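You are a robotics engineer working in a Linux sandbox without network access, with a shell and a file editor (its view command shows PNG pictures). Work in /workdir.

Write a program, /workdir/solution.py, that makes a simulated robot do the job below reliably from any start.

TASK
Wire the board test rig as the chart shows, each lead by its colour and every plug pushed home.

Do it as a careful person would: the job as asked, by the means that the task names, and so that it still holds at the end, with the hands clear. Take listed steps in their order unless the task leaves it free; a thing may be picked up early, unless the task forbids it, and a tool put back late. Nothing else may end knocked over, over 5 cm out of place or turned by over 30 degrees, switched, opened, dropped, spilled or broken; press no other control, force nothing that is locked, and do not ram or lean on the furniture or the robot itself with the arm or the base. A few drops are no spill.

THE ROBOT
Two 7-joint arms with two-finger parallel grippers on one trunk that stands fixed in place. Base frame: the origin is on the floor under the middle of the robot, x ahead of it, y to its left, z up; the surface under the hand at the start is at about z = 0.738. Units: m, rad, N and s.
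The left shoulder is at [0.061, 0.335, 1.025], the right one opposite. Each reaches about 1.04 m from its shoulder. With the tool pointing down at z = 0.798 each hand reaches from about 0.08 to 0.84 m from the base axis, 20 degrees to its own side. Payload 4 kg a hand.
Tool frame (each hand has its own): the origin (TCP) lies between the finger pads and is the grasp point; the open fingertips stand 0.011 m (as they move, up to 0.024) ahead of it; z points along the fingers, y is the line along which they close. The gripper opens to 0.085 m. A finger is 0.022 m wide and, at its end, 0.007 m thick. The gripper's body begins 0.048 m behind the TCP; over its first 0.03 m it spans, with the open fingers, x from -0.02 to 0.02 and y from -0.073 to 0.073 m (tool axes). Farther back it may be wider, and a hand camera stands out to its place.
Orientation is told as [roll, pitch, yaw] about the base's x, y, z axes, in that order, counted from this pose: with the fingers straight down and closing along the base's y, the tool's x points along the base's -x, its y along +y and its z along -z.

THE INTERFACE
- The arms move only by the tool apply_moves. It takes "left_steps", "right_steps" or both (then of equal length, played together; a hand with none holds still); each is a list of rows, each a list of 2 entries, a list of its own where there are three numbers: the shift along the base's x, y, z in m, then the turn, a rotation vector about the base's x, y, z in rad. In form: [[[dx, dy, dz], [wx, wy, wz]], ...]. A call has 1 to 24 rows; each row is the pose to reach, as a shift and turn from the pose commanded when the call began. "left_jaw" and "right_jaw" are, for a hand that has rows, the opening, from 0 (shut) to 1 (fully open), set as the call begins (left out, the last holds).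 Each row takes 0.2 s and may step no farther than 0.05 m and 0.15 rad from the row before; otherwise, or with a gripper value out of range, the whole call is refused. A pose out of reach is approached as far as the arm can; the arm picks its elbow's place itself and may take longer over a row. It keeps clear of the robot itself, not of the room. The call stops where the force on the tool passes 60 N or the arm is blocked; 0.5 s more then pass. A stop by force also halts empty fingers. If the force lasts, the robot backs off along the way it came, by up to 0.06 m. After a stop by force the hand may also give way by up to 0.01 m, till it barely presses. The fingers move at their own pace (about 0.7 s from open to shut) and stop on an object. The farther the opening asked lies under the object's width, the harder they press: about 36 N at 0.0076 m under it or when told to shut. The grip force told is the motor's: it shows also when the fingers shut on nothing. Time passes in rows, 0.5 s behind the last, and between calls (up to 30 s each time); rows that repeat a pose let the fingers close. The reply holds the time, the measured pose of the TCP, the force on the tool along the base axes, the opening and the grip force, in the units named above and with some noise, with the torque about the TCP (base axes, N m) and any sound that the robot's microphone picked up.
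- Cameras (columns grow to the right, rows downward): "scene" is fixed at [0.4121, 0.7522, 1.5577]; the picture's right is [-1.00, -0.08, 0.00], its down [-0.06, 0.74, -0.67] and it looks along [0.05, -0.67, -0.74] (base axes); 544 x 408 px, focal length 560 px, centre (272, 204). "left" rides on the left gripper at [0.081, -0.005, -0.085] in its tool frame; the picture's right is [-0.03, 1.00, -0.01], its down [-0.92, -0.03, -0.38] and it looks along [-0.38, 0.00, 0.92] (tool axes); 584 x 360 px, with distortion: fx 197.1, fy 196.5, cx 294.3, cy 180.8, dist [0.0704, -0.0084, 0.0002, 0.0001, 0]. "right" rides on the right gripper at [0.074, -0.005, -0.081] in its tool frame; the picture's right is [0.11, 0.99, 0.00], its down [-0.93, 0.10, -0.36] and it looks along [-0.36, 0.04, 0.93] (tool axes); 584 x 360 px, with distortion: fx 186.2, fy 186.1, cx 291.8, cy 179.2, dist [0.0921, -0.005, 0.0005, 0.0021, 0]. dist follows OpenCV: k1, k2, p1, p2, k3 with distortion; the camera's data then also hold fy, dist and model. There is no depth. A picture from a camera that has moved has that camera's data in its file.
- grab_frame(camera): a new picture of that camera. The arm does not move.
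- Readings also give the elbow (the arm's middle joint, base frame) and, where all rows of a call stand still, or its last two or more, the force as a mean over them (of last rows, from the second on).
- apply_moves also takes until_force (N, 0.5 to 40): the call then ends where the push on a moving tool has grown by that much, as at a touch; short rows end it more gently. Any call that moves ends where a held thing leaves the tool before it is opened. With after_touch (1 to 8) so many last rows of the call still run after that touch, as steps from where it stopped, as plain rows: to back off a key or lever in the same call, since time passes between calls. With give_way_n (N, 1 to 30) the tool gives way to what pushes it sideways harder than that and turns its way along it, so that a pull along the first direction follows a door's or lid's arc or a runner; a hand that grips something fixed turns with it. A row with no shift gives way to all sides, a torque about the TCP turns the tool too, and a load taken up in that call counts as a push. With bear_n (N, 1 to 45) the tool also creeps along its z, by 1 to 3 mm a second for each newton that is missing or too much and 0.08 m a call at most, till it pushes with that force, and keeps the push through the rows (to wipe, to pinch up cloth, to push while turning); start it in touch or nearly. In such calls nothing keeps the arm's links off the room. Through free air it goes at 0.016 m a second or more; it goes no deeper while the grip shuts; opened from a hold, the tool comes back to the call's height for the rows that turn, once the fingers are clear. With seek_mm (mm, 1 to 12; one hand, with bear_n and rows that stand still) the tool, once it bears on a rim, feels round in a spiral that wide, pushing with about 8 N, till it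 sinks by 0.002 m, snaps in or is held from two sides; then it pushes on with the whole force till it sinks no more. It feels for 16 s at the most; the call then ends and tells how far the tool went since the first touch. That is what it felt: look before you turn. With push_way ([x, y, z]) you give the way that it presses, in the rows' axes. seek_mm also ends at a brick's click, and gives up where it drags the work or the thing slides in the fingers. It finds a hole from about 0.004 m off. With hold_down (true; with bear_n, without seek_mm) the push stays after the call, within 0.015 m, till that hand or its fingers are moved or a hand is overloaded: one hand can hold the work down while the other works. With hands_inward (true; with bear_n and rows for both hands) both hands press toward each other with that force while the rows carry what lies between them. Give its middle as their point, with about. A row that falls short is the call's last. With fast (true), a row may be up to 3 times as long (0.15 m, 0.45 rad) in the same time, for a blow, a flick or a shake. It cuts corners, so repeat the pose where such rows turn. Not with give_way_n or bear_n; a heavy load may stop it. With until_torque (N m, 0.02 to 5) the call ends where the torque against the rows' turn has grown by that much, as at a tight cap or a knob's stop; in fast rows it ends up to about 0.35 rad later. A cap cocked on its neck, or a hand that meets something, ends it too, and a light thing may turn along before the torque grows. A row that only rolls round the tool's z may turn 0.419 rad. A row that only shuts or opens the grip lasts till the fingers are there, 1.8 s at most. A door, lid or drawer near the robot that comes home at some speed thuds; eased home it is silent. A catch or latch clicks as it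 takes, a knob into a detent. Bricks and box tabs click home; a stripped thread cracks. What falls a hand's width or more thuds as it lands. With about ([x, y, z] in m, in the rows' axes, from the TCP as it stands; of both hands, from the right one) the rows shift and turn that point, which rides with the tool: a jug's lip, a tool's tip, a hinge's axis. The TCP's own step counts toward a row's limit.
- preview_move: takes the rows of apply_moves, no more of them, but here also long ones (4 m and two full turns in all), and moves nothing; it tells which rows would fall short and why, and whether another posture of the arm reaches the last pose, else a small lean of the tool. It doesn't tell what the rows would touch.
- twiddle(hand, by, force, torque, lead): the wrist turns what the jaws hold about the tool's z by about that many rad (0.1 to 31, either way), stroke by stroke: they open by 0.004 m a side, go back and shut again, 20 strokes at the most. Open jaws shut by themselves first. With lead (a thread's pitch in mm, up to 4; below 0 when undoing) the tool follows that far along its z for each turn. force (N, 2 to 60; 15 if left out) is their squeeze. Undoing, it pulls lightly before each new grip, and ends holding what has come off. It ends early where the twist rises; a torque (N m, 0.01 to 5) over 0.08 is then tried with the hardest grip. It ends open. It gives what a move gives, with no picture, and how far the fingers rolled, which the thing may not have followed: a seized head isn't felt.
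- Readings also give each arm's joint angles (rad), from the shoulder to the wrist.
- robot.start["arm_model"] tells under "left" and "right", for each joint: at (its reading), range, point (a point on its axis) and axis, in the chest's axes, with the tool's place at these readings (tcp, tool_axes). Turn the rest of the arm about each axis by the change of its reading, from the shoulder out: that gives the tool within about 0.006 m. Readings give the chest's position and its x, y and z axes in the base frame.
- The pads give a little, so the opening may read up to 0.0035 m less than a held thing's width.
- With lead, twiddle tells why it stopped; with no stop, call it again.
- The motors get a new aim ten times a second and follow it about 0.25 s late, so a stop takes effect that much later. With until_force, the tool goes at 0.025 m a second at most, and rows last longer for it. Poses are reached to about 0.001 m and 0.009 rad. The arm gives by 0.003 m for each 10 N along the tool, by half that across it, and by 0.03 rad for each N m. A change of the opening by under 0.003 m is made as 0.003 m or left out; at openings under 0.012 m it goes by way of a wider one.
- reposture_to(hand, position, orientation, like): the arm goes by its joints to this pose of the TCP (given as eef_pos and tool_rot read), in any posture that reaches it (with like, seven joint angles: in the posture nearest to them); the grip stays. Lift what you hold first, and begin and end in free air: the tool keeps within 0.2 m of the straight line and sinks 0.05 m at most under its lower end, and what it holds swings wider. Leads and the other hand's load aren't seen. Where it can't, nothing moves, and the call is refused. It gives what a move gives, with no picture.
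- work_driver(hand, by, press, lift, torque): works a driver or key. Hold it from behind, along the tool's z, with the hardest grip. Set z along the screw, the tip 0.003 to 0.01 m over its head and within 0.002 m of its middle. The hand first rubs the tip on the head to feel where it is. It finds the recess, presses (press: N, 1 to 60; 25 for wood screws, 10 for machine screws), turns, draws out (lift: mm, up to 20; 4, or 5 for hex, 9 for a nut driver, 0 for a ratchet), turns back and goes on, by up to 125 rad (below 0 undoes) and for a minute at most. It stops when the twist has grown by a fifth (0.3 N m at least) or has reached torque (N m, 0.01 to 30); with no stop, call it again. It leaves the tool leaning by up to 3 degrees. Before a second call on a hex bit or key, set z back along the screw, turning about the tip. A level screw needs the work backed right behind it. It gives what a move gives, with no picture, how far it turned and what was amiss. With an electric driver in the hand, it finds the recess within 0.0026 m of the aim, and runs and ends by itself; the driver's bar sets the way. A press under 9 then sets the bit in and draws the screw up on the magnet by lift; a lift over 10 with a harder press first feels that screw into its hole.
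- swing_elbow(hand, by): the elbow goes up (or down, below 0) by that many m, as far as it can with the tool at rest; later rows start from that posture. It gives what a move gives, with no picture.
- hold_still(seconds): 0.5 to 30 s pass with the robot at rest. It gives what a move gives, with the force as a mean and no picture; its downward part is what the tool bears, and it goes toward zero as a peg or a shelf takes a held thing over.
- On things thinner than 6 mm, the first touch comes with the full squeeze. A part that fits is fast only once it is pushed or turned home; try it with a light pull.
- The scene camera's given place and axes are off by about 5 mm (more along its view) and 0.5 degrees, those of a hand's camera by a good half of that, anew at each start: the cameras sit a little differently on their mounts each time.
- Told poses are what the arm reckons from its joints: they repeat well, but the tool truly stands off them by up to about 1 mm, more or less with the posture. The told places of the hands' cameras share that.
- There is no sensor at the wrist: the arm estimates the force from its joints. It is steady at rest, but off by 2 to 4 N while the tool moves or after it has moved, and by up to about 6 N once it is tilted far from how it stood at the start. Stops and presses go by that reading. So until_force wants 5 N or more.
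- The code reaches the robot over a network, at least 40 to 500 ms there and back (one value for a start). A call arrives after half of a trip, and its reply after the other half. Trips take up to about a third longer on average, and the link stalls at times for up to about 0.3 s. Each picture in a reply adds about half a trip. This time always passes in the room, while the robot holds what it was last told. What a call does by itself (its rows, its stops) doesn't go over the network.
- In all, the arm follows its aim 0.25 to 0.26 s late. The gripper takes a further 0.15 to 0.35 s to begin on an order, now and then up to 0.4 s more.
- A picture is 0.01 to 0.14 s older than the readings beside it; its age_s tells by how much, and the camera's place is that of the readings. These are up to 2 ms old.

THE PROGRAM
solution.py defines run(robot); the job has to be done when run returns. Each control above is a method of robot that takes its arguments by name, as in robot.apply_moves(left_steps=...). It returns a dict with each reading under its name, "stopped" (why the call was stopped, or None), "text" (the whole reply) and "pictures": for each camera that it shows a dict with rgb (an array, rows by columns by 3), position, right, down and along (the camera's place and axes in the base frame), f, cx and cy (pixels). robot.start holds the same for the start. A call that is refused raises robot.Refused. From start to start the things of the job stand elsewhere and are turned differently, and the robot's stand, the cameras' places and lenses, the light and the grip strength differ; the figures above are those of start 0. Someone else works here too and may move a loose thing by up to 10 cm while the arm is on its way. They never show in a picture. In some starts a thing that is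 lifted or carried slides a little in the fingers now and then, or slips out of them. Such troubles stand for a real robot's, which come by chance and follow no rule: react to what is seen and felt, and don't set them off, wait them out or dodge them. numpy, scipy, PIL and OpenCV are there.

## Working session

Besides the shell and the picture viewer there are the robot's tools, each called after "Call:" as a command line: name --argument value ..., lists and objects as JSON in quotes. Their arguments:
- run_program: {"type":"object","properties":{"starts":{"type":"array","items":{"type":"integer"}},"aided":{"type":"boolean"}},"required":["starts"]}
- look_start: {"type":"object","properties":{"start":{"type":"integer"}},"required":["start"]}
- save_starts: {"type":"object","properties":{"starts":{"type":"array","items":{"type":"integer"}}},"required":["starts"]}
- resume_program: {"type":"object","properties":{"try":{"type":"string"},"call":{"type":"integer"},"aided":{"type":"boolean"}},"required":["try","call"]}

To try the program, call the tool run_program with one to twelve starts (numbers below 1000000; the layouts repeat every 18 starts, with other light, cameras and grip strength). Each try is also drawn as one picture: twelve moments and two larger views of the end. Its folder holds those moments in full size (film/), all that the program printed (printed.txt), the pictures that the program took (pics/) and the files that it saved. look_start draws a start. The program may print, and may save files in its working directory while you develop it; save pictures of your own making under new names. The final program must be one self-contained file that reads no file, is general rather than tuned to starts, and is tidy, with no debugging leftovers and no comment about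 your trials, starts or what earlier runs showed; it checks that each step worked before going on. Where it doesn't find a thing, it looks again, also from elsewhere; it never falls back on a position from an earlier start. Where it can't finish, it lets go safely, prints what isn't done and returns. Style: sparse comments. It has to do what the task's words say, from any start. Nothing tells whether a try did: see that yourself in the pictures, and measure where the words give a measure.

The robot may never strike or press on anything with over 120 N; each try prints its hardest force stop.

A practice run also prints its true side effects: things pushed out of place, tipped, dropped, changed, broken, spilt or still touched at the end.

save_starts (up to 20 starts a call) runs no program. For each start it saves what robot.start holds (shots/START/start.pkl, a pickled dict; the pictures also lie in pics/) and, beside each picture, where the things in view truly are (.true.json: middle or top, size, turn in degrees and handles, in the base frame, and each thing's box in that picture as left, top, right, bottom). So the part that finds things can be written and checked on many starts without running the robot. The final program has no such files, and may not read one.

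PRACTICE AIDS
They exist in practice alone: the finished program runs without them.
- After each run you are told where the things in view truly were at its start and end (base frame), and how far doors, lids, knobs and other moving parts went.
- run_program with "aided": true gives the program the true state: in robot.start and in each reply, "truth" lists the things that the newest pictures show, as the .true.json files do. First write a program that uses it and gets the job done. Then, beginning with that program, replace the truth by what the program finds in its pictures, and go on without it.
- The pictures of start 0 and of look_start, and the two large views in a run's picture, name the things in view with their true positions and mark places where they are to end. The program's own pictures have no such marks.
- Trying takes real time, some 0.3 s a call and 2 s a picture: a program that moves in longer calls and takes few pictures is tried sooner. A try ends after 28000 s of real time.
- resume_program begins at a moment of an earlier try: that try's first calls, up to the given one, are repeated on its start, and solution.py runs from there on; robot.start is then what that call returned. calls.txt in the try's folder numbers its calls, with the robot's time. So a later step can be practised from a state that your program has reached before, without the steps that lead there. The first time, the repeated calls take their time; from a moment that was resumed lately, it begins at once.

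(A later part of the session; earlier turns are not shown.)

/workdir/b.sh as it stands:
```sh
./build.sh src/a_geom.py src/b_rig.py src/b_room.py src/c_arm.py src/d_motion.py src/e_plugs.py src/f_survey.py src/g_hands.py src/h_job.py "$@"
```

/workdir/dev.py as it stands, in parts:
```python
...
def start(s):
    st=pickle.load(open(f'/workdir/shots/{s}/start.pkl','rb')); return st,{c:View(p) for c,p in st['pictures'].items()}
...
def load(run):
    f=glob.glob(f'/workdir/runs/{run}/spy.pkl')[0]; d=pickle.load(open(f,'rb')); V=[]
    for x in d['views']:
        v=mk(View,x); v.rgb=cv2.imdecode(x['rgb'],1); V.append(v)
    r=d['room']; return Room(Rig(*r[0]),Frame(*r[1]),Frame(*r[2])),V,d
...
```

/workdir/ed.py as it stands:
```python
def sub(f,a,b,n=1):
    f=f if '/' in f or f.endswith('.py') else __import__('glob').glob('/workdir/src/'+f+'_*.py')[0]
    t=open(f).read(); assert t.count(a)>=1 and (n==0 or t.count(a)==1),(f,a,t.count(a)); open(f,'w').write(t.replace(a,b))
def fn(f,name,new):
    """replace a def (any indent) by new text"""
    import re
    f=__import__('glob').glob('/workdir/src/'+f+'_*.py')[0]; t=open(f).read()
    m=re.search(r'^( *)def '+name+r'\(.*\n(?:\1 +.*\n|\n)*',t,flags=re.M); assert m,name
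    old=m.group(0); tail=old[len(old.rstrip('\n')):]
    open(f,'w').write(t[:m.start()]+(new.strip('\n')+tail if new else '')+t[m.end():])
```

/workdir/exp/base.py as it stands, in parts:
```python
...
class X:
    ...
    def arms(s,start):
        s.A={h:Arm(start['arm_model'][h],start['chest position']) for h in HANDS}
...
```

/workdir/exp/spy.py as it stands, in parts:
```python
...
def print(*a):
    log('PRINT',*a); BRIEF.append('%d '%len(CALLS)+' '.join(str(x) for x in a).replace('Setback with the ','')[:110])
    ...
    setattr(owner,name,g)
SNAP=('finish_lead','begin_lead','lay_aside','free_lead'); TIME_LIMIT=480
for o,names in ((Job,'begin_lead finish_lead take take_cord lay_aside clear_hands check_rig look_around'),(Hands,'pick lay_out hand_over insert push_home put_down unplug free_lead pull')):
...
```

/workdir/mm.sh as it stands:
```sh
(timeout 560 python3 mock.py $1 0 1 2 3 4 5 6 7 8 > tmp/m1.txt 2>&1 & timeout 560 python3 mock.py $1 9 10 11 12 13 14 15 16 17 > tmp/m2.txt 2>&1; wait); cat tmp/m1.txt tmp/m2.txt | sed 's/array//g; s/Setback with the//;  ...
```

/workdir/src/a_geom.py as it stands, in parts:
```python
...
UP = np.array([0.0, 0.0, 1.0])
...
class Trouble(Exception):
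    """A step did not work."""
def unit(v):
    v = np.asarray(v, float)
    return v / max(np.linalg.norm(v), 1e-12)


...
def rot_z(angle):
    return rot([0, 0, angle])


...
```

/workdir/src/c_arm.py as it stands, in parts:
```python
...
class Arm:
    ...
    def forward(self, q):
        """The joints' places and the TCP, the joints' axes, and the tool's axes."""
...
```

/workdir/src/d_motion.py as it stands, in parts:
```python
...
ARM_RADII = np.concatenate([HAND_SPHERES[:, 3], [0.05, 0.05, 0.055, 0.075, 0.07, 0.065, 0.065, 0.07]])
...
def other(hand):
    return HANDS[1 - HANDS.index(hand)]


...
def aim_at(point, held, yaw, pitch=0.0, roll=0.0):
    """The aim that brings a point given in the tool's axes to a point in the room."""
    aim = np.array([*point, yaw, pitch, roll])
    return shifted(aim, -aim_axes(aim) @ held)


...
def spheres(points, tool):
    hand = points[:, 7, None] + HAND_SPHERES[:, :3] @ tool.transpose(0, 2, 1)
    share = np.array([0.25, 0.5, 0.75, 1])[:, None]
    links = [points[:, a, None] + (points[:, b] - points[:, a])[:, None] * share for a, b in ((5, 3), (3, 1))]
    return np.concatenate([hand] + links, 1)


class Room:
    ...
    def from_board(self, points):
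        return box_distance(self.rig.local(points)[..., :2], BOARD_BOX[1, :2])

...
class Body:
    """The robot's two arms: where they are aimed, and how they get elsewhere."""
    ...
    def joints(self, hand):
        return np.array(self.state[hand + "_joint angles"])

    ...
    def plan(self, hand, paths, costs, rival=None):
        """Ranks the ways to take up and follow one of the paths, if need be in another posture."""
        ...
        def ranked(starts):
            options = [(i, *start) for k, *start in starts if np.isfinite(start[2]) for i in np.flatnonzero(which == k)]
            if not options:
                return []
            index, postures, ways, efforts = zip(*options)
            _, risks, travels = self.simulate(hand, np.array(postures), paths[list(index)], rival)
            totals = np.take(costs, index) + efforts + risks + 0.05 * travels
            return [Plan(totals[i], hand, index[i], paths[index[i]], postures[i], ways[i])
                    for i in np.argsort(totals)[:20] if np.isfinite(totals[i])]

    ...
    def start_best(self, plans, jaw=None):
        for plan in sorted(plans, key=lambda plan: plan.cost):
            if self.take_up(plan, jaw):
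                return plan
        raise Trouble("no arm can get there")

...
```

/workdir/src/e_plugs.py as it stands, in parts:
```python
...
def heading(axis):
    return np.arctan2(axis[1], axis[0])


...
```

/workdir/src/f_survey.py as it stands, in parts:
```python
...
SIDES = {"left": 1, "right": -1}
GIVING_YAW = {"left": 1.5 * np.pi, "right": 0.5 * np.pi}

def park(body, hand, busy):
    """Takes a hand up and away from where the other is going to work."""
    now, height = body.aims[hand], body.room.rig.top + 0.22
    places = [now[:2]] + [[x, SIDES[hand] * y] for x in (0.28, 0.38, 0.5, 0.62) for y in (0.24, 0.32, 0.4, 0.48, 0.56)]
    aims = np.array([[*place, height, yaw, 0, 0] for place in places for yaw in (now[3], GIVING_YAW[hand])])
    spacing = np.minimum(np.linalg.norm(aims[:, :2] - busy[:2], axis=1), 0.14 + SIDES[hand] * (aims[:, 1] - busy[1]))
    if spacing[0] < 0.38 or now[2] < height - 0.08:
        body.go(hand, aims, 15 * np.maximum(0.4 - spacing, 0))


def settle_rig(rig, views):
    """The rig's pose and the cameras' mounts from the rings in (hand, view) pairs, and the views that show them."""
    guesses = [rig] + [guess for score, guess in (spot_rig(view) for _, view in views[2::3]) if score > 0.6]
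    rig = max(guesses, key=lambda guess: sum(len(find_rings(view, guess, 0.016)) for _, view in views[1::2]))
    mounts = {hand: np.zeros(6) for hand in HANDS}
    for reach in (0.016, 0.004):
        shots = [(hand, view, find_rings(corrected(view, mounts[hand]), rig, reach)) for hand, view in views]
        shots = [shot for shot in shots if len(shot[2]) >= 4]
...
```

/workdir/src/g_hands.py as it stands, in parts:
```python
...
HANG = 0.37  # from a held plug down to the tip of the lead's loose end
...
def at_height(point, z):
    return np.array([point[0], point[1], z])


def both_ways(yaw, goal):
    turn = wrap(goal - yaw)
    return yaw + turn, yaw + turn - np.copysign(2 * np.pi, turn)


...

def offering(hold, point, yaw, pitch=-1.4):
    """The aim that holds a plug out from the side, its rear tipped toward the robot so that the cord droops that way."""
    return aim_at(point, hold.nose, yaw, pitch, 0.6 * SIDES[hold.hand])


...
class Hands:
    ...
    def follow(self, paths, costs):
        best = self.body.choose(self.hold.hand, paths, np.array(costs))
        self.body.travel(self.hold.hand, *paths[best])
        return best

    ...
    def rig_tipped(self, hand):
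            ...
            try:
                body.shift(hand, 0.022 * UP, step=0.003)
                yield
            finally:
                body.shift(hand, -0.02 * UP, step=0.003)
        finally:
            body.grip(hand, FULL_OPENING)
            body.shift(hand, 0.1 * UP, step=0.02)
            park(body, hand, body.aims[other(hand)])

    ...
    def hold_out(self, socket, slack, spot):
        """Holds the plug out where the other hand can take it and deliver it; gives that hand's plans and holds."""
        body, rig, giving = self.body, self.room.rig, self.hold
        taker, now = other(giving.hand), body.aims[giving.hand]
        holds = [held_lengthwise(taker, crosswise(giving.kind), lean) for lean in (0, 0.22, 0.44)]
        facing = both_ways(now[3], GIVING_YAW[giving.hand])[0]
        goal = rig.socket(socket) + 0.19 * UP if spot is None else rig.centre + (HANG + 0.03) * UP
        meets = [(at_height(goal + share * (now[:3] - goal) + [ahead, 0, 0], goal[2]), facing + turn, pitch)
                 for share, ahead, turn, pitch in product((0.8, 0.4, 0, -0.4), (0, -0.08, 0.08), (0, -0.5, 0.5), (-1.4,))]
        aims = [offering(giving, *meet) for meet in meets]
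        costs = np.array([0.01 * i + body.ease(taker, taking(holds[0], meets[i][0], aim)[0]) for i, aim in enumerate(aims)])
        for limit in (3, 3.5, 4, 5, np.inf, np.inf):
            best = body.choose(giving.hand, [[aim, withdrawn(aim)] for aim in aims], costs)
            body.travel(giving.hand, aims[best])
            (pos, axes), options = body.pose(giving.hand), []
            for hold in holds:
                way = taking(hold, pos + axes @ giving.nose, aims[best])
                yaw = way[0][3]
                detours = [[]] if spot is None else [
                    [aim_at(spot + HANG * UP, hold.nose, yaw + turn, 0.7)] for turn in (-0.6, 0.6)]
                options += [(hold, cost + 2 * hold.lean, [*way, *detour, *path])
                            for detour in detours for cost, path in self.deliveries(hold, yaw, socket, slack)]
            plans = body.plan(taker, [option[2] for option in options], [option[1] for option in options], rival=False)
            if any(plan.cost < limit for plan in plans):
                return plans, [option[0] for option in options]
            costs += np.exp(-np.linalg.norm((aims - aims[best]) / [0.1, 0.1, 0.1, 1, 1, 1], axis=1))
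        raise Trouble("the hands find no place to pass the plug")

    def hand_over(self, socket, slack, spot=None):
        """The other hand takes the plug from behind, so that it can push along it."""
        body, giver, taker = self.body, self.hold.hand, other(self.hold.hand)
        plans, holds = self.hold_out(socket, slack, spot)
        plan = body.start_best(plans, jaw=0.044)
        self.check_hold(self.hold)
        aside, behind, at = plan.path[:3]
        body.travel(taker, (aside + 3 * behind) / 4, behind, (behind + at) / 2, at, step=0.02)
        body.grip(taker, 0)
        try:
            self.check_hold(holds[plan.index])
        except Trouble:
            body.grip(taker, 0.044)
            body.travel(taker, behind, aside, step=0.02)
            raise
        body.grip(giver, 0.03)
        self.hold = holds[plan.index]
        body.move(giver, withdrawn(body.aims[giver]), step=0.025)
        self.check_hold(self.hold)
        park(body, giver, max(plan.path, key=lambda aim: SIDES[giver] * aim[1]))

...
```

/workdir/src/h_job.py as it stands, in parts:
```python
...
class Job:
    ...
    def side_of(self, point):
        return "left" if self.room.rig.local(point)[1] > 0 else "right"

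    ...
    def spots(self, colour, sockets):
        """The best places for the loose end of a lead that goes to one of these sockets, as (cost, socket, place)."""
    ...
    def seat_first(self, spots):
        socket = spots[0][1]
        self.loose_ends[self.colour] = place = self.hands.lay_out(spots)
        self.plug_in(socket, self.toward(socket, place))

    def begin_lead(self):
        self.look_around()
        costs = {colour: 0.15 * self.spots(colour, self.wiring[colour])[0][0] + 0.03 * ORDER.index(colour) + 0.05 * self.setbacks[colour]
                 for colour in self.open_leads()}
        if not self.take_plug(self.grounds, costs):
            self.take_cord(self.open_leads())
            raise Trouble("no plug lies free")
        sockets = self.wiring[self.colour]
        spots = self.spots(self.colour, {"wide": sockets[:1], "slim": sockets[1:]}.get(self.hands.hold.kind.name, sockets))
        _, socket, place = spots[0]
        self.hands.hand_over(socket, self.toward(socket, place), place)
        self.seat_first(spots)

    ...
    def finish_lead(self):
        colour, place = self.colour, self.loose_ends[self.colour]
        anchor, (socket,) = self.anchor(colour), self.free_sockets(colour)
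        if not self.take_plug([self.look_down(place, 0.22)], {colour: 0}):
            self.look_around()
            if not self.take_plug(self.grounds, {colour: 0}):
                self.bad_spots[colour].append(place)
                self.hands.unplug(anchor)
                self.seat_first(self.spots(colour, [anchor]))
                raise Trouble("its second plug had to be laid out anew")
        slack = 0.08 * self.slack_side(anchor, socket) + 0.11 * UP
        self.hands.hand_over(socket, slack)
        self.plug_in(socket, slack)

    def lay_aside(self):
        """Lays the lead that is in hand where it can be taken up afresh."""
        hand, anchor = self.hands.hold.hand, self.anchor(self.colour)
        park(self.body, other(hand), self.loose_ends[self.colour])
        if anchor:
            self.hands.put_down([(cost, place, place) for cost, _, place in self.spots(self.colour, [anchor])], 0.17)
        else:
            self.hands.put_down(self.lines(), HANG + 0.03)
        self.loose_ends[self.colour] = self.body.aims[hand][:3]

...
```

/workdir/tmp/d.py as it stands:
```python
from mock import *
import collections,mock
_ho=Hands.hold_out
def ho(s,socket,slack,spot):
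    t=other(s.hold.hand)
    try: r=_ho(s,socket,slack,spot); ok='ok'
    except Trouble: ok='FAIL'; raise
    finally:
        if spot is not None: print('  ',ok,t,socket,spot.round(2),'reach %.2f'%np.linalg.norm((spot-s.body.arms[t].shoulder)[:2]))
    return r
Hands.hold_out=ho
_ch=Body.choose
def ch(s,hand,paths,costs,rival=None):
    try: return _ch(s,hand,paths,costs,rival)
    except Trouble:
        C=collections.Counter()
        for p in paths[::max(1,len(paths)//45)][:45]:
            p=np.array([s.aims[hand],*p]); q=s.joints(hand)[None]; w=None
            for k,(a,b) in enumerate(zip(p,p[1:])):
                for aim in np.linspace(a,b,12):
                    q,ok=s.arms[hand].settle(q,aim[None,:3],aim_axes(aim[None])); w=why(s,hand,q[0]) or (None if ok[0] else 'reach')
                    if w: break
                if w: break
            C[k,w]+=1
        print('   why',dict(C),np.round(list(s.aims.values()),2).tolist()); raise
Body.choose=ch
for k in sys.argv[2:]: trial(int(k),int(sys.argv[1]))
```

```bash
cd /workdir && cp tmp/d.py md.py; (python3 md.py 1 3 8 > tmp/m1.txt 2>&1 & python3 md.py 1 9 1 > tmp/m2.txt 2>&1; wait); grep -v '^$' tmp/m1.txt tmp/m2.txt -h | cut -c1-300
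```

```text
   ok left FLASHER USB [0.56 0.41 0.74] reach 0.51
   FAIL right DC OUT [0.55 0.37 0.74] reach 0.86
   3 grey the hands find no place to pass the plug ['begin_lead', 'hand_over', 'ho', 'hold_out'] 
   ok left VOLTMETER + [ 0.45 -0.36  0.74] reach 0.80
   why {(0, 'reach'): 13, (0, 'other10-19'): 6, (0, 'j3'): 13, (0, 'other9-19'): 4, (0, 'other4-18'): 3, (0, 'other4-19'): 3, (0, 'other8-19'): 2, (0, 'j5'): 1} [[0.61, 0.03, 1.22, 3.04, 0.61, 0.14], [0.62, -0.4, 1.01, 1.57, 0.0, 0.0]]
   3 blue the left arm finds no clear way on ['begin_lead', 'seat_first', 'lay_out', 'follow', 'ch', 'choose'] 
   ok left VOLTMETER - [ 0.4  -0.29  0.74] reach 0.71
   why {(0, 'j3'): 14, (0, 'other8-19'): 2, (0, 'other4-19'): 12, (0, 'other4-18'): 3, (0, 'other9-19'): 4, (0, 'reach'): 7, (0, 'other12-17'): 1, (0, 'other4-17'): 1, (0, 'other10-19'): 1} [[0.61, 0.04, 1.22, 2.54, 0.61, 0.14], [0.62, -0.4, 1.01, 1.57, 0.0, 0.0]]
   3 green the left arm finds no clear way on ['begin_lead', 'seat_first', 'lay_out', 'follow', 'ch', 'choose'] 
   ok right AMMETER OUT [ 0.51 -0.35  0.74] reach 0.45
   ok right AMMETER IN [ 0.58 -0.34  0.74] reach 0.52
   ok left REGULATOR - [ 0.59 -0.28  0.74] reach 0.81
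3 702s r5;    ok left FLASHER USB [0.62 0.28 0.74] reach 0.56
   ok right DC OUT [0.67 0.24 0.74] reach 0.84
   FAIL left VOLTMETER - [ 0.45 -0.47  0.74] reach 0.89
   8 green the hands find no place to pass the plug ['begin_lead', 'hand_over', 'ho', 'hold_out'] 
   FAIL left VOLTMETER + [ 0.59 -0.49  0.74] reach 0.98
   8 blue the hands find no place to pass the plug ['begin_lead', 'hand_over', 'ho', 'hold_out'] 
   ok right AMMETER OUT [ 0.63 -0.52  0.74] reach 0.60
   ok right AMMETER IN [ 0.48 -0.45  0.74] reach 0.43
   FAIL left REGULATOR - [ 0.5  -0.41  0.74] reach 0.87
   8 black the hands find no place to pass the plug ['begin_lead', 'hand_over', 'ho', 'hold_out'] 
8 713s r2; 
   ok left FLASHER USB [0.58 0.31 0.74] reach 0.53
   ok right DC OUT [0.63 0.24 0.74] reach 0.81
   ok left VOLTMETER - [ 0.35 -0.37  0.74] reach 0.76
   why {(0, 'reach'): 9, (0, 'room19'): 4, (0, 'other4-19'): 4, (0, 'other4-20'): 5, (0, 'other12-19'): 13, (0, 'j3'): 9, (0, 'other9-19'): 1} [[0.5, -0.06, 1.22, 2.54, 0.61, 0.14], [0.62, -0.56, 1.01, 1.57, 0.0, 0.0]]
   9 green the left arm finds no clear way on ['begin_lead', 'seat_first', 'lay_out', 'follow', 'ch', 'choose'] 
   ok left VOLTMETER + [ 0.32 -0.4   0.74] reach 0.79
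   why {(0, 'other4-19'): 21, (0, 'other12-19'): 10, (0, 'other2-19'): 6, (0, 'other0-19'): 3, (0, 'other2-20'): 1, (0, 'j3'): 3, (0, 'other0-20'): 1} [[0.5, -0.06, 1.22, 2.54, 0.61, 0.14], [0.62, -0.56, 1.01, 1.57, 0.0, 0.0]]
   9 blue the left arm finds no clear way on ['begin_lead', 'seat_first', 'lay_out', 'follow', 'ch', 'choose'] 
   ok right AMMETER OUT [ 0.35 -0.39  0.74] reach 0.29
   ok right AMMETER IN [ 0.33 -0.37  0.74] reach 0.27
   ok left REGULATOR - [ 0.43 -0.39  0.74] reach 0.81
9 809s r10;    FAIL right DC OUT [0.59 0.44 0.74] reach 0.94
   1 grey the hands find no place to pass the plug ['begin_lead', 'hand_over', 'ho', 'hold_out'] 
   ok left FLASHER USB [0.47 0.46 0.74] reach 0.43
   ok left VOLTMETER + [ 0.41 -0.34  0.74] reach 0.76
   why {(0, 'reach'): 3, (0, 'other10-19'): 6, (0, 'other9-19'): 4, (0, 'other12-18'): 2, (0, 'j3'): 9, (0, 'other13-19'): 9, (0, 'j5'): 6, (0, 'other15-19'): 1, (0, 'other12-19'): 3, (0, 'other4-19'): 1, (0, 'other13-18'): 1} [[0.48, 0.07, 1.22, 3.04, 0.61, 0.14], [0.62, -0.4, 1.01, 1.57, 0.0, 0.0]
   1 blue the left arm finds no clear way on ['begin_lead', 'seat_first', 'lay_out', 'follow', 'ch', 'choose'] 
   ok left VOLTMETER - [ 0.42 -0.3   0.74] reach 0.73
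   ok right AMMETER IN [ 0.4  -0.28  0.74] reach 0.34
   ok right AMMETER OUT [ 0.54 -0.3   0.74] reach 0.48
   ok left REGULATOR - [ 0.56 -0.26  0.74] reach 0.78
1 841s r23; 
```

```bash
cd /workdir && sed -n 1,45p src/b_rig.py && cat src/c_arm.py && python3 -c "
from dev import *
R=pickle.load(open('rooms.pkl','rb'))
for k in range(18):
    r,b=R[k]; print(k,r.centre[:2].round(2),round(np.degrees(r.yaw)),'bench',b.centre[:2].round(2),round(np.degrees(b.yaw)),end=' | ')
print(Body(None,start(0)[0]).arms['right'].limits.T)"
```

```text
from a_geom import *

# The rig in its own frame (mm): x away from the reader of its labels, y to the left.
MODULES = {
    "adapter": ((18, 100, 72, 170), (60, 60, 66)),
    "regulator": ((18, 100, -72, 60), (185, 187, 192)),
    "ammeter": ((18, 100, -170, -84), (190, 165, 55)),
    "flasher": ((-100, -6, 104, 170), (70, 100, 170)),
    "jig": ((-100, -6, -72, 92), (75, 125, 110)),
    "voltmeter": ((-100, -6, -170, -84), (200, 105, 70)),
}
RED, BLACK, GREY, WHITE = (185, 55, 55), (45, 45, 48), (135, 138, 150), (230, 230, 235)
# Socket: place, module, ring colour, ring radius.
SOCKETS = {
    "DC OUT": ((48, 122), "adapter", GREY, 7.1),
    "DC IN": ((42, 38), "regulator", GREY, 7.1),
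    "REGULATOR +": ((42, -6), "regulator", RED, 7.1),
    "REGULATOR -": ((42, -50), "regulator", BLACK, 7.1),
    "AMMETER IN": ((42, -107), "ammeter", RED, 7.1),
    "AMMETER OUT": ((42, -149), "ammeter", RED, 7.1),
    "FLASHER USB": ((-60, 138), "flasher", WHITE, 9.4),
    "JIG USB": ((-78, 68), "jig", WHITE, 7.1),
    "BAT -": ((-38, -6), "jig", BLACK, 7.1),
    "BAT +": ((-38, -50), "jig", RED, 7.1),
    "TEST -": ((-80, -6), "jig", BLACK, 7.1),
    "TEST +": ((-80, -50), "jig", RED, 7.1),
    "VOLTMETER -": ((-80, -107), "voltmeter", BLACK, 7.1),
    "VOLTMETER +": ((-80, -149), "voltmeter", RED, 7.1),
}
RIG_HEIGHT = 0.050
NOMINAL_TABLE = 0.738


class Rig(Frame):
    """The rig's frame lies in the middle of its modules' tops."""

    def __init__(self, x, y, z, yaw):
        super().__init__(x, y, z, yaw)
        self.top, self.table = z, z - RIG_HEIGHT

    def socket(self, name):
        return self.world([*np.divide(SOCKETS[name][0], 1000), 0])


def plane_grid(centre, half_x, half_y, step, yaw=0.0):
from b_room import *


def turns(axis, angles):
    """Rotation matrices about one axis for many angles."""
    k = np.cross(np.eye(3), axis)
    angles = np.asarray(angles)[..., None, None]
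    return np.eye(3) + np.sin(angles) * k + (1 - np.cos(angles)) * (k @ k)


class Arm:
    """Kinematics of one arm, for many postures at once."""

    def __init__(self, model, chest):
        self.limits = np.array(model["range"])
        self.points = np.array(model["point"] + [model["tcp"]]) + chest
        self.hinges = np.array([unit(a) for a in model["axis"]])
        self.tool = np.array(model["tool_axes"]).T
        points, hinges, tool = self.forward(-np.array([model["at"]]))
        self.points, self.hinges, self.tool = points[0], hinges[0], tool[0]
        self.signs = np.sign(self.hinges.sum(1))
        self.shoulder = self.points[1]
        self.upper, self.fore, self.hand = np.diff(self.points[1::2, 2])

    def forward(self, q):
        """The joints' places and the TCP, the joints' axes, and the tool's axes."""
        turn = np.broadcast_to(np.eye(3), (len(q), 3, 3))
        points, hinges = [np.broadcast_to(self.points[0], (len(q), 3))], []
        for j in range(7):
            hinges.append(turn @ self.hinges[j])
            turn = turn @ turns(self.hinges[j], q[:, j])
            points.append(points[-1] + turn @ (self.points[j + 1] - self.points[j]))
        return np.stack(points, 1), np.stack(hinges, 1), turn @ self.tool

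    def settle(self, q, pos, axes, rounds=4):
        """The nearest postures that reach the pose, and which of them got there."""
        for _ in range(rounds):
            points, hinges, tool = self.forward(q)
            twist = 0.5 * np.cross(tool, np.broadcast_to(axes, tool.shape), axis=1).sum(2)
            error = np.concatenate([pos - points[:, 7], 0.3 * twist], 1)
            jac = np.concatenate([np.cross(hinges, points[:, 7:] - points[:, :7]), 0.3 * hinges], 2)
            gram = jac.transpose(0, 2, 1) @ jac + 1e-4 * np.eye(6)
            q = q + np.clip((jac @ np.linalg.solve(gram, error[..., None]))[..., 0], -0.4, 0.4)
        return q, np.linalg.norm(error, axis=1) < 0.003

    def inverse(self, pos, axes):
        """Postures within the joints' ranges that reach the pose, with the elbow all round."""
        span = pos - self.hand * axes[:, 2] - self.shoulder
        d = np.linalg.norm(span)
        along = (d * d + self.upper ** 2 - self.fore ** 2) / (2 * d)
        if not 0.24 < d < self.upper + self.fore - 0.004:
            return np.empty((0, 7))
        side = unit(np.cross(UP, span))
        swing = np.radians(np.arange(-105, 106, 15.0))[:, None]
        elbow = span / d * along + np.sqrt(self.upper ** 2 - along ** 2) * (
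            np.cos(swing) * np.cross(span / d, side) + np.sin(swing) * side)
        elbow, flips = np.tile(elbow, (4, 1)), np.repeat([[1, 1, 1], [1, 1, -1], [-1, 1, 1], [-1, 1, -1]], len(swing), 0)
        turn, angles = np.broadcast_to(np.eye(3), (len(elbow), 3, 3)), []
        for link, flip in zip((elbow, span - elbow, np.broadcast_to(axes[:, 2], elbow.shape)), flips.T):
            x, y, z = np.einsum("nij,ni->jn", turn, link)
            angles += [np.arctan2(y * flip, x * flip), flip * np.arctan2(np.hypot(x, y), z)]
            turn = turn @ turns(UP, angles[-2]) @ turns([0, 1.0, 0], angles[-1])
        rest = turn.transpose(0, 2, 1) @ axes @ self.tool.T
        q = np.column_stack(angles + [np.arctan2(rest[:, 1, 0], rest[:, 0, 0])]) * self.signs
        q, reached = self.settle(q[self.slack(q) > 0], pos, axes, 3)
        return q[reached & (self.slack(q) > 0.02)]

    def slack(self, q):
        return np.minimum(q - self.limits[:, 0], self.limits[:, 1] - q).min(-1)
0 [0.54 0.  ] -7 bench [ 0.19 -0.57] -13 | 1 [0.5  0.06] -7 bench [ 0.2  -0.51] -7 | 2 [0.59 0.04] -1 bench [ 0.42 -0.62] 8 | 3 [0.63 0.02] -5 bench [ 0.23 -0.52] -11 | 4 [0.49 0.1 ] 17 bench [ 0.22 -0.55] -4 | 5 [0.51 0.07] 9 bench [ 0.35 -0.56] 7 | 6 [0.47 0.03] -15 bench [ 0.25 -0.57] 2 | 7 [0.46 0.15] -15 bench [ 0.33 -0.51] 7 | 8 [ 0.58 -0.11] -9 bench [ 0.26 -0.64] -11 | 9 [ 0.51 -0.07] -37 bench [ 0.16 -0.6 ] -14 | 10 [0.51 0.08] -1 bench [ 0.34 -0.51] 7 | 11 [0.46 0.05] -21 bench [ 0.17 -0.57] -7 | 12 [0.47 0.01] -17 bench [ 0.18 -0.58] -7 | 13 [0.52 0.1 ] 1 bench [ 0.28 -0.49] 0 | 14 [0.6  0.11] -9 bench [ 0.45 -0.53] 9 | 15 [ 0.57 -0.01] 5 bench [ 0.2  -0.57] -12 | 16 [0.58 0.06] 21 bench [ 0.5 -0.6] 13 | 17 [0.44 0.11] 3 bench [ 0.18 -0.52] -3 | [[-3.0543 -2.1991 -3.0543  0.0349 -3.0543 -2.042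  -3.0543]
 [ 3.0543  2.1991  3.0543  2.5307  3.0543  2.042   3.0543]]
```

```bash
cd /workdir && cat > tmp/e.py <<'E'
from ed import *
fn('g','lay_out','''    def layings(self, hold, yaw, socket, place, poses):
        """Paths that set a lead's hanging end down, for (turn from the arm's line, pitch) poses of the hand."""
        inward, paths = unit(at_height(self.room.rig.socket(socket) - place, 0)), []
        yaw = both_ways(yaw, heading(self.body.arms[hold.hand].shoulder - place))[0]
        for turn, pitch in poses:
            top = (place - (0.04 + 0.03 * pitch) * rot_z(yaw + turn)[:, 0]
                   + (0.24 + 0.045 * pitch + hold.kind.body + hold.kind.pin) * UP)
            points = [top + 0.02 * inward + 0.12 * UP, top + 0.02 * (UP - inward), top + 0.08 * inward - 0.06 * UP]
            paths.append([aim_at(point, hold.nose, yaw + turn, pitch + hold.lean) for point in points])
        return paths

    def lay_out(self, spots):
        """Sets the lead's hanging end down at one of the (cost, socket, place) spots; tells the place."""
        yaw, poses = self.body.aims[self.hold.hand][3], list(product((0, -0.6, 0.6, -1.3, 1.3), (0, 0.45, 0.85, 1.2)))
        paths = [path for _, socket, place in spots for path in self.layings(self.hold, yaw, socket, place, poses)]
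        return spots[self.follow(paths, np.repeat([spot[0] for spot in spots], len(poses))) // len(poses)][2]
''')
sub('g','''        meets = [(at_height(goal + share * (now[:3] - goal) + [ahead, 0, 0], goal[2]), facing + turn, pitch)
                 for share, ahead, turn, pitch in product((0.8, 0.4, 0, -0.4), (0, -0.08, 0.08), (0, -0.5, 0.5), (-1.4,))]''','''        meets = [(at_height(goal + share * (now[:3] - goal) + [ahead, 0, 0], goal[2]), facing + turn)
                 for share, ahead, turn in product((0.8, 0.4, 0, -0.4), (0, -0.08, 0.08), (0, -0.5, 0.5))]''')
sub('g','''def offering(hold, point, yaw, pitch=-1.4):''','''def offering(hold, point, yaw):''')
sub('g','''hold.nose, yaw, pitch, 0.6 * SIDES''','''hold.nose, yaw, -1.4, 0.6 * SIDES''')
sub('g','''[[]] if spot is None else [
                    [aim_at(spot + HANG * UP, hold.nose, yaw + turn, 0.7)] for turn in (-0.6, 0.6)]''','''[[]] if spot is None else self.layings(hold, yaw, socket, spot, [(-0.6, 0.45), (0.6, 0.45), (0, 1.2)])''')
sub('g','''park(body, giver, max(plan.path, key=lambda aim: SIDES[giver] * aim[1]))''','''park(body, giver, max(plan.path, key=lambda aim: SIDES[giver] * aim[1])[:3])''')
sub('g','''park(body, hand, body.aims[other(hand)])''','''park(body, hand, body.aims[other(hand)][:3])''')
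sub('d',"np.argsort(totals)[:20] if","np.argsort(totals) if")
sub('d',"sorted(plans, key=lambda plan: plan.cost):","sorted(plans, key=lambda plan: plan.cost)[:60]:")
fn('f','park','''def park(body, hand, busy):
    """Takes an arm up and away from where the other one is going to reach."""
    now, height = body.aims[hand], body.room.rig.top + 0.22
    lane = np.linspace(body.arms[other(hand)].shoulder[:2], busy[:2], 12)

    def crowding(postures):
        centres = spheres(*body.arms[hand].forward(np.array(postures))[::2])
        gaps = np.linalg.norm(centres[..., None, :2] - lane, axis=-1).min(-1) - ARM_RADII
        return 12 * np.maximum(0.31 - gaps[:, :16].min(1), 0) + 30 * np.maximum(0.19 - gaps.min(1), 0)

    if crowding([body.joints(hand)])[0] > 0.25 or now[2] < height - 0.08:
        places = [now[:2]] + [[x, SIDES[hand] * y] for x in (0.16, 0.28, 0.38, 0.5, 0.62) for y in (0.24, 0.32, 0.4, 0.48, 0.56)]
        aims = np.array([[[*place, height, yaw, 0, 0]] for place in places for yaw in (now[3], GIVING_YAW[hand])])
        plans = body.plan(hand, aims, np.zeros(len(aims)))
        extras = crowding([plan.posture for plan in plans]) if plans else []
        body.start_best([plan._replace(cost=plan.cost + extra) for plan, extra in zip(plans, extras)])
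''')
fn('h','spots','''    def spots(self, colour, sockets, hand=None):
        """The best places for the loose end of a lead that a hand takes to one of these sockets, as (cost, socket, place)."""
        room, (places, costs), found = self.room, self.places(colour), []
        for place in self.bad_spots[colour]:
            costs += np.exp(-np.linalg.norm((places - place)[:, :2], axis=1) ** 2 / 0.04 ** 2)
        if hand:
            own, others = [np.linalg.norm((places - self.body.arms[arm].shoulder)[:, :2], axis=1) for arm in (hand, other(hand))]
            costs += 80 * np.maximum(own - 0.78, 0) ** 2 + 15 * np.maximum(0.42 - others, 0)
        for socket in sockets:
            foot = at_height(room.rig.socket(socket), room.rig.table)
            length = np.linalg.norm(places - foot, axis=1)
            totals = costs + 6 * length * np.mean(room.from_board(np.linspace(foot, places, 20)) < 0, 0) + 5 * (0.27 - length)
            found += [(totals[i], socket, places[i]) for i in np.flatnonzero((0.17 < length) & (length < 0.27))]
        if not found:
            raise Trouble("there is no room for the lead's loose end")
        found.sort(key=lambda spot: spot[0])
        best = found[:1]
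        for spot in found:
            if (spot[1] == best[0][1] and self.side_of(spot[2]) == self.side_of(best[0][2])
                    and all(np.linalg.norm(spot[2] - kept[2]) > 0.035 for kept in best)):
                best.append(spot)
        return best[:15]
''')
sub('h','''        spots = self.spots(self.colour, {"wide": sockets[:1], "slim": sockets[1:]}.get(self.hands.hold.kind.name, sockets))''','''        spots = self.spots(self.colour, {"wide": sockets[:1], "slim": sockets[1:]}.get(hold.kind.name, sockets), other(hold.hand))''')
sub('h','''        sockets = self.wiring[self.colour]
''','''        sockets, hold = self.wiring[self.colour], self.hands.hold
''')
sub('h',"self.seat_first(self.spots(colour, [anchor]))","self.seat_first(self.spots(colour, [anchor], self.hands.hold.hand))")
sub('h',"self.spots(self.colour, [anchor])]","self.spots(self.colour, [anchor], hand)]")
E
PYTHONPATH=. python3 tmp/e.py; sed -i "s/if spot is not None: print/if spot is not None and ok!='ok': print/" md.py; sed -i 's/mock.py/md.py/g; s/| cut/| grep -v "^ *$" | cut/' mm.sh; time bash mm.sh 1
```

```text
0 911s r9; 1 959s r24; 2 927s r9; 3 892s r11; 4 936s r11; 5 921s r14; 6 997s r21; 7 927s r18; 8 914s r7; 9 919s r2; 10 925s r13; 11 925s r13; 12 964s r10; 13 933s r7; 14 951s r20; 15 901s r8; 
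 16 white no plug lies free ['begin_lead'] 
 16 green no plug lies free ['begin_lead'] 
16 731s r9; 17 928s r14; 
real	3m46.579s
user	7m9.837s
sys	0m3.592s
```

```bash
cd /workdir && sed -i 's/TIME_LIMIT=480/TIME_LIMIT=1500/' exp/spy.py && bash b.sh exp/spy.py
```

```text
(no output)
```

Call:
run_program --starts '[0,2,3,9,11,16]'

```text
start 0: the program ran to its end; ended at 1501 s after 567 calls; force stops 0; side effects: none; picture: runs/026_start0/film.png
truly, at the start (base frame, m): grey test lead middle [0.74, 0.143, 0.74]; grey barrel plug middle [0.714, 0.243, 0.743], turned 8.0 degrees; grey barrel plug middle [0.756, 0.246, 0.743], turned -24.0 degrees; red test lead middle [0.442, 0.235, 0.74]; red banana plug middle [0.465, 0.342, 0.743], turned -21.0 degrees; red banana plug middle [0.503, 0.327, 0.743], turned 159.0 degrees; yellow test lead middle [0.542, 0.289, 0.74]; yellow banana plug middle [0.638, 0.359, 0.743], turned 102.0 degrees; yellow banana plug middle [0.631, 0.317, 0.742], turned -90.0 degrees; black test lead middle [0.407, -0.288, 0.74]; black banana plug middle [0.517, -0.289, 0.743], turned -104.0 degrees; black banana plug middle [0.506, -0.328, 0.743], turned 76.0 degrees; blue test lead middle [0.412, -0.465, 0.744]; blue banana plug middle [0.486, -0.409, 0.743], turned -60.0 degrees; blue banana plug middle [0.541, -0.472, 0.743], turned 140.0 degrees; green test lead middle [0.319, -0.481, 0.74]
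truly, at the end (base frame, m): grey test lead middle [0.621, 0.086, 0.81]; grey barrel plug middle [0.58, 0.035, 0.796], turned 151.0 degrees; red test lead middle [0.454, 0.263, 0.743]; red banana plug middle [0.483, 0.344, 0.746], turned 122.0 degrees; red banana plug middle [0.506, 0.326, 0.743], turned 158.0 degrees; yellow test lead middle [0.486, -0.11, 0.818]; yellow banana plug middle [0.56, -0.151, 0.792], turned -13.0 degrees; yellow banana plug middle [0.491, -0.044, 0.792], turned 116.0 degrees; black test lead middle [0.486, -0.046, 0.831]; black banana plug middle [0.496, 0.0, 0.792], turned 141.0 degrees; black banana plug middle [0.571, -0.053, 0.792], turned 153.0 degrees; blue test lead middle [0.469, -0.094, 0.809]; blue banana plug middle [0.45, -0.039, 0.792], turned -55.0 degrees; blue banana plug middle [0.439, -0.138, 0.792], turned 132.0 degrees; green test lead middle [0.493, -0.053, 0.808]; green banana plug middle [0.454, 0.005, 0.792], turned -1.0 degrees
SystemError: time 
9 setbacks, 1500 s sim, 2945 s real

start 2: the program ran to its end; ended at 1223 s after 490 calls; force stops 0; side effects: none; picture: runs/026_start2/film.png
truly, at the start (base frame, m): grey test lead middle [0.595, 0.185, 0.744]; grey barrel plug middle [0.584, 0.291, 0.747], turned -90.0 degrees; grey barrel plug middle [0.624, 0.288, 0.747], turned -108.0 degrees; red test lead middle [0.357, 0.243, 0.745]; red banana plug middle [0.332, 0.346, 0.747], turned -142.0 degrees; red banana plug middle [0.368, 0.35, 0.747], turned 178.0 degrees; yellow test lead middle [0.49, 0.341, 0.745]; yellow banana plug middle [0.473, 0.476, 0.747], turned 1.0 degrees; yellow banana plug middle [0.531, 0.41, 0.747], turned -171.0 degrees; black test lead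 middle [0.5, -0.273, 0.746]; black banana plug middle [0.602, -0.236, 0.747], turned 100.0 degrees; black banana plug middle [0.61, -0.277, 0.747], turned 100.0 degrees; blue test lead middle [0.394, -0.346, 0.743]; blue banana plug middle [0.476, -0.278, 0.747], turned 85.0 degrees; blue banana plug middle [0.503, -0.341, 0.747], turned 115.0 degrees; green test lead middle [0.525, -0.498, 0.745]
truly, at the end (base frame, m): grey test lead middle [0.644, 0.105, 0.819]; grey barrel plug middle [0.64, 0.173, 0.801], turned -70.0 degrees; grey barrel plug middle [0.633, 0.089, 0.801], turned -1.0 degrees; red test lead middle [0.595, -0.004, 0.814]; red banana plug middle [0.632, 0.045, 0.797], turned -12.0 degrees; red banana plug middle [0.631, -0.056, 0.797], turned -45.0 degrees; yellow test lead middle [0.561, -0.078, 0.813]; yellow banana plug middle [0.551, 0.002, 0.797], turned -132.0 degrees; yellow banana plug middle [0.63, -0.098, 0.797], turned -35.0 degrees; black test lead middle [0.563, -0.016, 0.831]; black banana plug middle [0.631, 0.001, 0.797], turned 135.0 degrees; black banana plug middle [0.552, 0.046, 0.797], turned 142.0 degrees; blue test lead middle [0.46, -0.043, 0.816]; blue banana plug middle [0.508, -0.096, 0.797], turned 126.0 degrees; blue banana plug middle [0.509, 0.003, 0.797], turned 67.0 degrees; green test lead middle [0.511, -0.033, 0.821]
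336 red lead: the plug didn't go into REGULATOR +. 
2 setbacks, 1223 s sim, 2782 s real

start 3: the program ran to its end; ended at 1502 s after 636 calls; force stops 0; side effects: none; picture: runs/026_start3/film.png
truly, at the start (base frame, m): grey test lead middle [0.666, 0.28, 0.749]; grey barrel plug middle [0.682, 0.365, 0.751], turned -170.0 degrees; grey barrel plug middle [0.707, 0.378, 0.751], turned 160.0 degrees; red test lead middle [0.494, 0.282, 0.75]; red banana plug middle [0.494, 0.405, 0.751], turned -157.0 degrees; red banana plug middle [0.496, 0.365, 0.751], turned -10.0 degrees; yellow test lead middle [0.53, 0.329, 0.749]; yellow banana plug middle [0.569, 0.433, 0.751], turned -37.0 degrees; yellow banana plug middle [0.601, 0.409, 0.751], turned 144.0 degrees; black test lead middle [0.441, -0.227, 0.749]; black banana plug middle [0.55, -0.236, 0.751], turned -105.0 degrees; black banana plug middle [0.539, -0.275, 0.751], turned 75.0 degrees; blue test lead middle [0.312, -0.2, 0.747]; blue banana plug middle [0.428, -0.234, 0.751], turned 59.0 degrees; blue banana plug middle [0.372, -0.281, 0.751], turned 75.0 degrees; green test lead middle [0.414, -0.4, 0.751]
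truly, at the end (base frame, m): grey test lead middle [0.662, 0.128, 0.815]; grey barrel plug middle [0.674, 0.057, 0.804], turned 123.0 degrees; grey barrel plug middle [0.688, 0.14, 0.804], turned -39.0 degrees; red test lead middle [0.646, 0.003, 0.809]; red banana plug middle [0.66, -0.087, 0.801], turned -142.0 degrees; red banana plug middle [0.67, 0.013, 0.801], turned -24.0 degrees; yellow test lead middle [0.591, -0.105, 0.836]; yellow banana plug middle [0.586, -0.023, 0.801], turned -135.0 degrees; yellow banana plug middle [0.656, -0.129, 0.801], turned -36.0 degrees; black test lead middle [0.692, -0.111, 0.794]; black banana plug middle [0.597, -0.176, 0.751], turned 94.0 degrees; black banana plug middle [0.665, -0.03, 0.801], turned 132.0 degrees; blue test lead middle [0.54, -0.074, 0.818]; blue banana plug middle [0.534, -0.117, 0.801], turned 119.0 degrees; blue banana plug middle [0.544, -0.019, 0.801], turned -93.0 degrees; green test lead middle [0.572, -0.04, 0.827]
636 Not done: the black lead isn't in BAT -. 
12 setbacks, 1502 s sim, 3202 s real

start 9: the program ran to its end; ended at 1501 s after 609 calls; force stops 0; side effects: rig black lead a is still touched; rig black lead is still touched; picture: runs/026_start9/film.png
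truly, at the start (base frame, m): grey test lead middle [0.679, 0.065, 0.738]; grey barrel plug middle [0.632, 0.163, 0.74], turned 28.0 degrees; grey barrel plug middle [0.695, 0.17, 0.74], turned 177.0 degrees; red test lead middle [0.449, 0.2, 0.738]; red banana plug middle [0.48, 0.273, 0.74], turned 157.0 degrees; red banana plug middle [0.444, 0.312, 0.74], turned -31.0 degrees; yellow test lead middle [0.531, 0.217, 0.738]; yellow banana plug middle [0.552, 0.336, 0.74], turned -40.0 degrees; yellow banana plug middle [0.595, 0.288, 0.74], turned -45.0 degrees; black test lead middle [0.381, -0.313, 0.739]; black banana plug middle [0.49, -0.32, 0.74], turned -103.0 degrees; black banana plug middle [0.481, -0.359, 0.74], turned 114.0 degrees; blue test lead middle [0.283, -0.336, 0.739]; blue banana plug middle [0.384, -0.367, 0.74], turned 110.0 degrees; blue banana plug middle [0.334, -0.453, 0.74], turned 40.0 degrees; green test lead middle [0.376, -0.362, 0.739]
truly, at the end (base frame, m): grey test lead middle [0.66, 0.136, 0.743]; grey barrel plug middle [0.619, 0.197, 0.74], turned -108.0 degrees; grey barrel plug middle [0.7, 0.246, 0.74], turned -3.0 degrees; red test lead middle [0.505, -0.055, 0.815]; red banana plug middle [0.478, -0.139, 0.791], turned 50.0 degrees; red banana plug middle [0.519, -0.047, 0.791], turned -157.0 degrees; yellow test lead middle [0.472, -0.11, 0.808]; yellow banana plug middle [0.428, -0.055, 0.79], turned 161.0 degrees; yellow banana plug middle [0.461, -0.177, 0.791], turned 15.0 degrees; black test lead middle [0.443, -0.033, 0.821]; black banana plug middle [0.445, -0.013, 0.807], turned 1.0 degrees; black banana plug middle [0.501, -0.087, 0.794], turned 30.0 degrees; blue test lead middle [0.375, -0.094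, 0.802]; blue banana plug middle [0.389, -0.038, 0.79], turned -138.0 degrees; blue banana plug middle [0.349, -0.128, 0.79], turned 64.0 degrees; green test lead middle [0.428, -0.05, 0.816]
SystemError: time 
8 setbacks, 1501 s sim, 3009 s real

start 11: the program ran to its end; ended at 1501 s after 679 calls; force stops 0; side effects: none; picture: runs/026_start11/film.png
truly, at the start (base frame, m): grey test lead middle [0.508, 0.271, 0.735]; grey barrel plug middle [0.532, 0.367, 0.737], turned -11.0 degrees; grey barrel plug middle [0.544, 0.372, 0.737], turned 169.0 degrees; red test lead middle [0.367, 0.253, 0.735]; red banana plug middle [0.361, 0.347, 0.737], turned -154.0 degrees; red banana plug middle [0.402, 0.339, 0.737], turned -69.0 degrees; yellow test lead middle [0.463, 0.286, 0.735]; yellow banana plug middle [0.434, 0.393, 0.737], turned 5.0 degrees; yellow banana plug middle [0.474, 0.396, 0.737], turned -176.0 degrees; black test lead middle [0.369, -0.231, 0.735]; black banana plug middle [0.482, -0.246, 0.737], turned -114.0 degrees; black banana plug middle [0.454, -0.288, 0.737], turned 83.0 degrees; blue test lead middle [0.329, -0.322, 0.734]; blue banana plug middle [0.427, -0.313, 0.737], turned -97.0 degrees; blue banana plug middle [0.445, -0.354, 0.737], turned 79.0 degrees; green test lead middle [0.347, -0.33, 0.738]
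truly, at the end (base frame, m): grey test lead middle [0.517, 0.269, 0.739]; grey barrel plug middle [0.538, 0.363, 0.737], turned -171.0 degrees; grey barrel plug middle [0.551, 0.368, 0.737], turned 172.0 degrees; red test lead middle [0.5, -0.067, 0.806]; red banana plug middle [0.457, -0.063, 0.787], turned -26.0 degrees; red banana plug middle [0.493, 0.031, 0.787], turned 175.0 degrees; yellow test lead middle [0.477, 0.302, 0.738]; yellow banana plug middle [0.442, 0.417, 0.737], turned 23.0 degrees; yellow banana plug middle [0.473, 0.399, 0.737], turned 4.0 degrees; black test lead middle [0.484, 0.043, 0.805]; black banana plug middle [0.477, -0.01, 0.787], turned 164.0 degrees; blue test lead middle [0.406, -0.014, 0.801]; blue banana plug middle [0.363, 0.034, 0.787], turned 119.0 degrees; blue banana plug middle [0.328, -0.058, 0.787], turned -54.0 degrees; green test lead middle [0.378, 0.028, 0.81]; green banana plug middle [0.343, -0.019, 0.787], turned 150.0 degrees
SystemError: time 
14 setbacks, 1501 s sim, 2837 s real

start 16: the program ran to its end; ended at 1501 s after 645 calls; force stops 0; side effects: none; picture: runs/026_start16/film.png
truly, at the start (base frame, m): grey test lead middle [0.62, 0.265, 0.749]; grey barrel plug middle [0.596, 0.37, 0.751], turned 5.0 degrees; grey barrel plug middle [0.635, 0.37, 0.751], turned -178.0 degrees; red test lead middle [0.374, 0.283, 0.749]; red banana plug middle [0.337, 0.386, 0.751], turned 11.0 degrees; red banana plug middle [0.377, 0.394, 0.751], turned -169.0 degrees; yellow test lead middle [0.461, 0.17, 0.748]; yellow banana plug middle [0.393, 0.257, 0.751], turned 25.0 degrees; yellow banana plug middle [0.429, 0.276, 0.751], turned -147.0 degrees; black test lead middle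 [0.548, -0.229, 0.749]; black banana plug middle [0.645, -0.177, 0.751], turned -76.0 degrees; black banana plug middle [0.654, -0.216, 0.751], turned 105.0 degrees; blue test lead middle [0.673, -0.344, 0.75]; blue banana plug middle [0.77, -0.285, 0.751], turned 140.0 degrees; blue banana plug middle [0.74, -0.281, 0.751], turned 133.0 degrees; green test lead middle [0.495, -0.375, 0.749]
truly, at the end (base frame, m): grey test lead middle [0.613, 0.31, 0.773]; grey barrel plug middle [0.611, 0.423, 0.751], turned -3.0 degrees; grey barrel plug middle [0.647, 0.254, 0.751], turned 112.0 degrees; red test lead middle [0.603, 0.023, 0.821]; red banana plug middle [0.664, -0.018, 0.801], turned -25.0 degrees; red banana plug middle [0.626, 0.075, 0.801], turned 133.0 degrees; yellow test lead middle [0.403, 0.22, 0.76]; yellow banana plug middle [0.386, 0.253, 0.751], turned 33.0 degrees; yellow banana plug middle [0.433, 0.304, 0.751], turned 135.0 degrees; black test lead middle [0.565, -0.006, 0.83]; black banana plug middle [0.552, 0.046, 0.801], turned 131.0 degrees; black banana plug middle [0.643, 0.035, 0.801], turned 103.0 degrees; blue test lead middle [0.519, -0.067, 0.808]; blue banana plug middle [0.567, -0.103, 0.801], turned 56.0 degrees; blue banana plug middle [0.53, -0.011, 0.801], turned -73.0 degrees; green test lead middle [0.501, -0.024, 0.809]
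SystemError: time 
15 setbacks, 1501 s sim, 2857 s real
```

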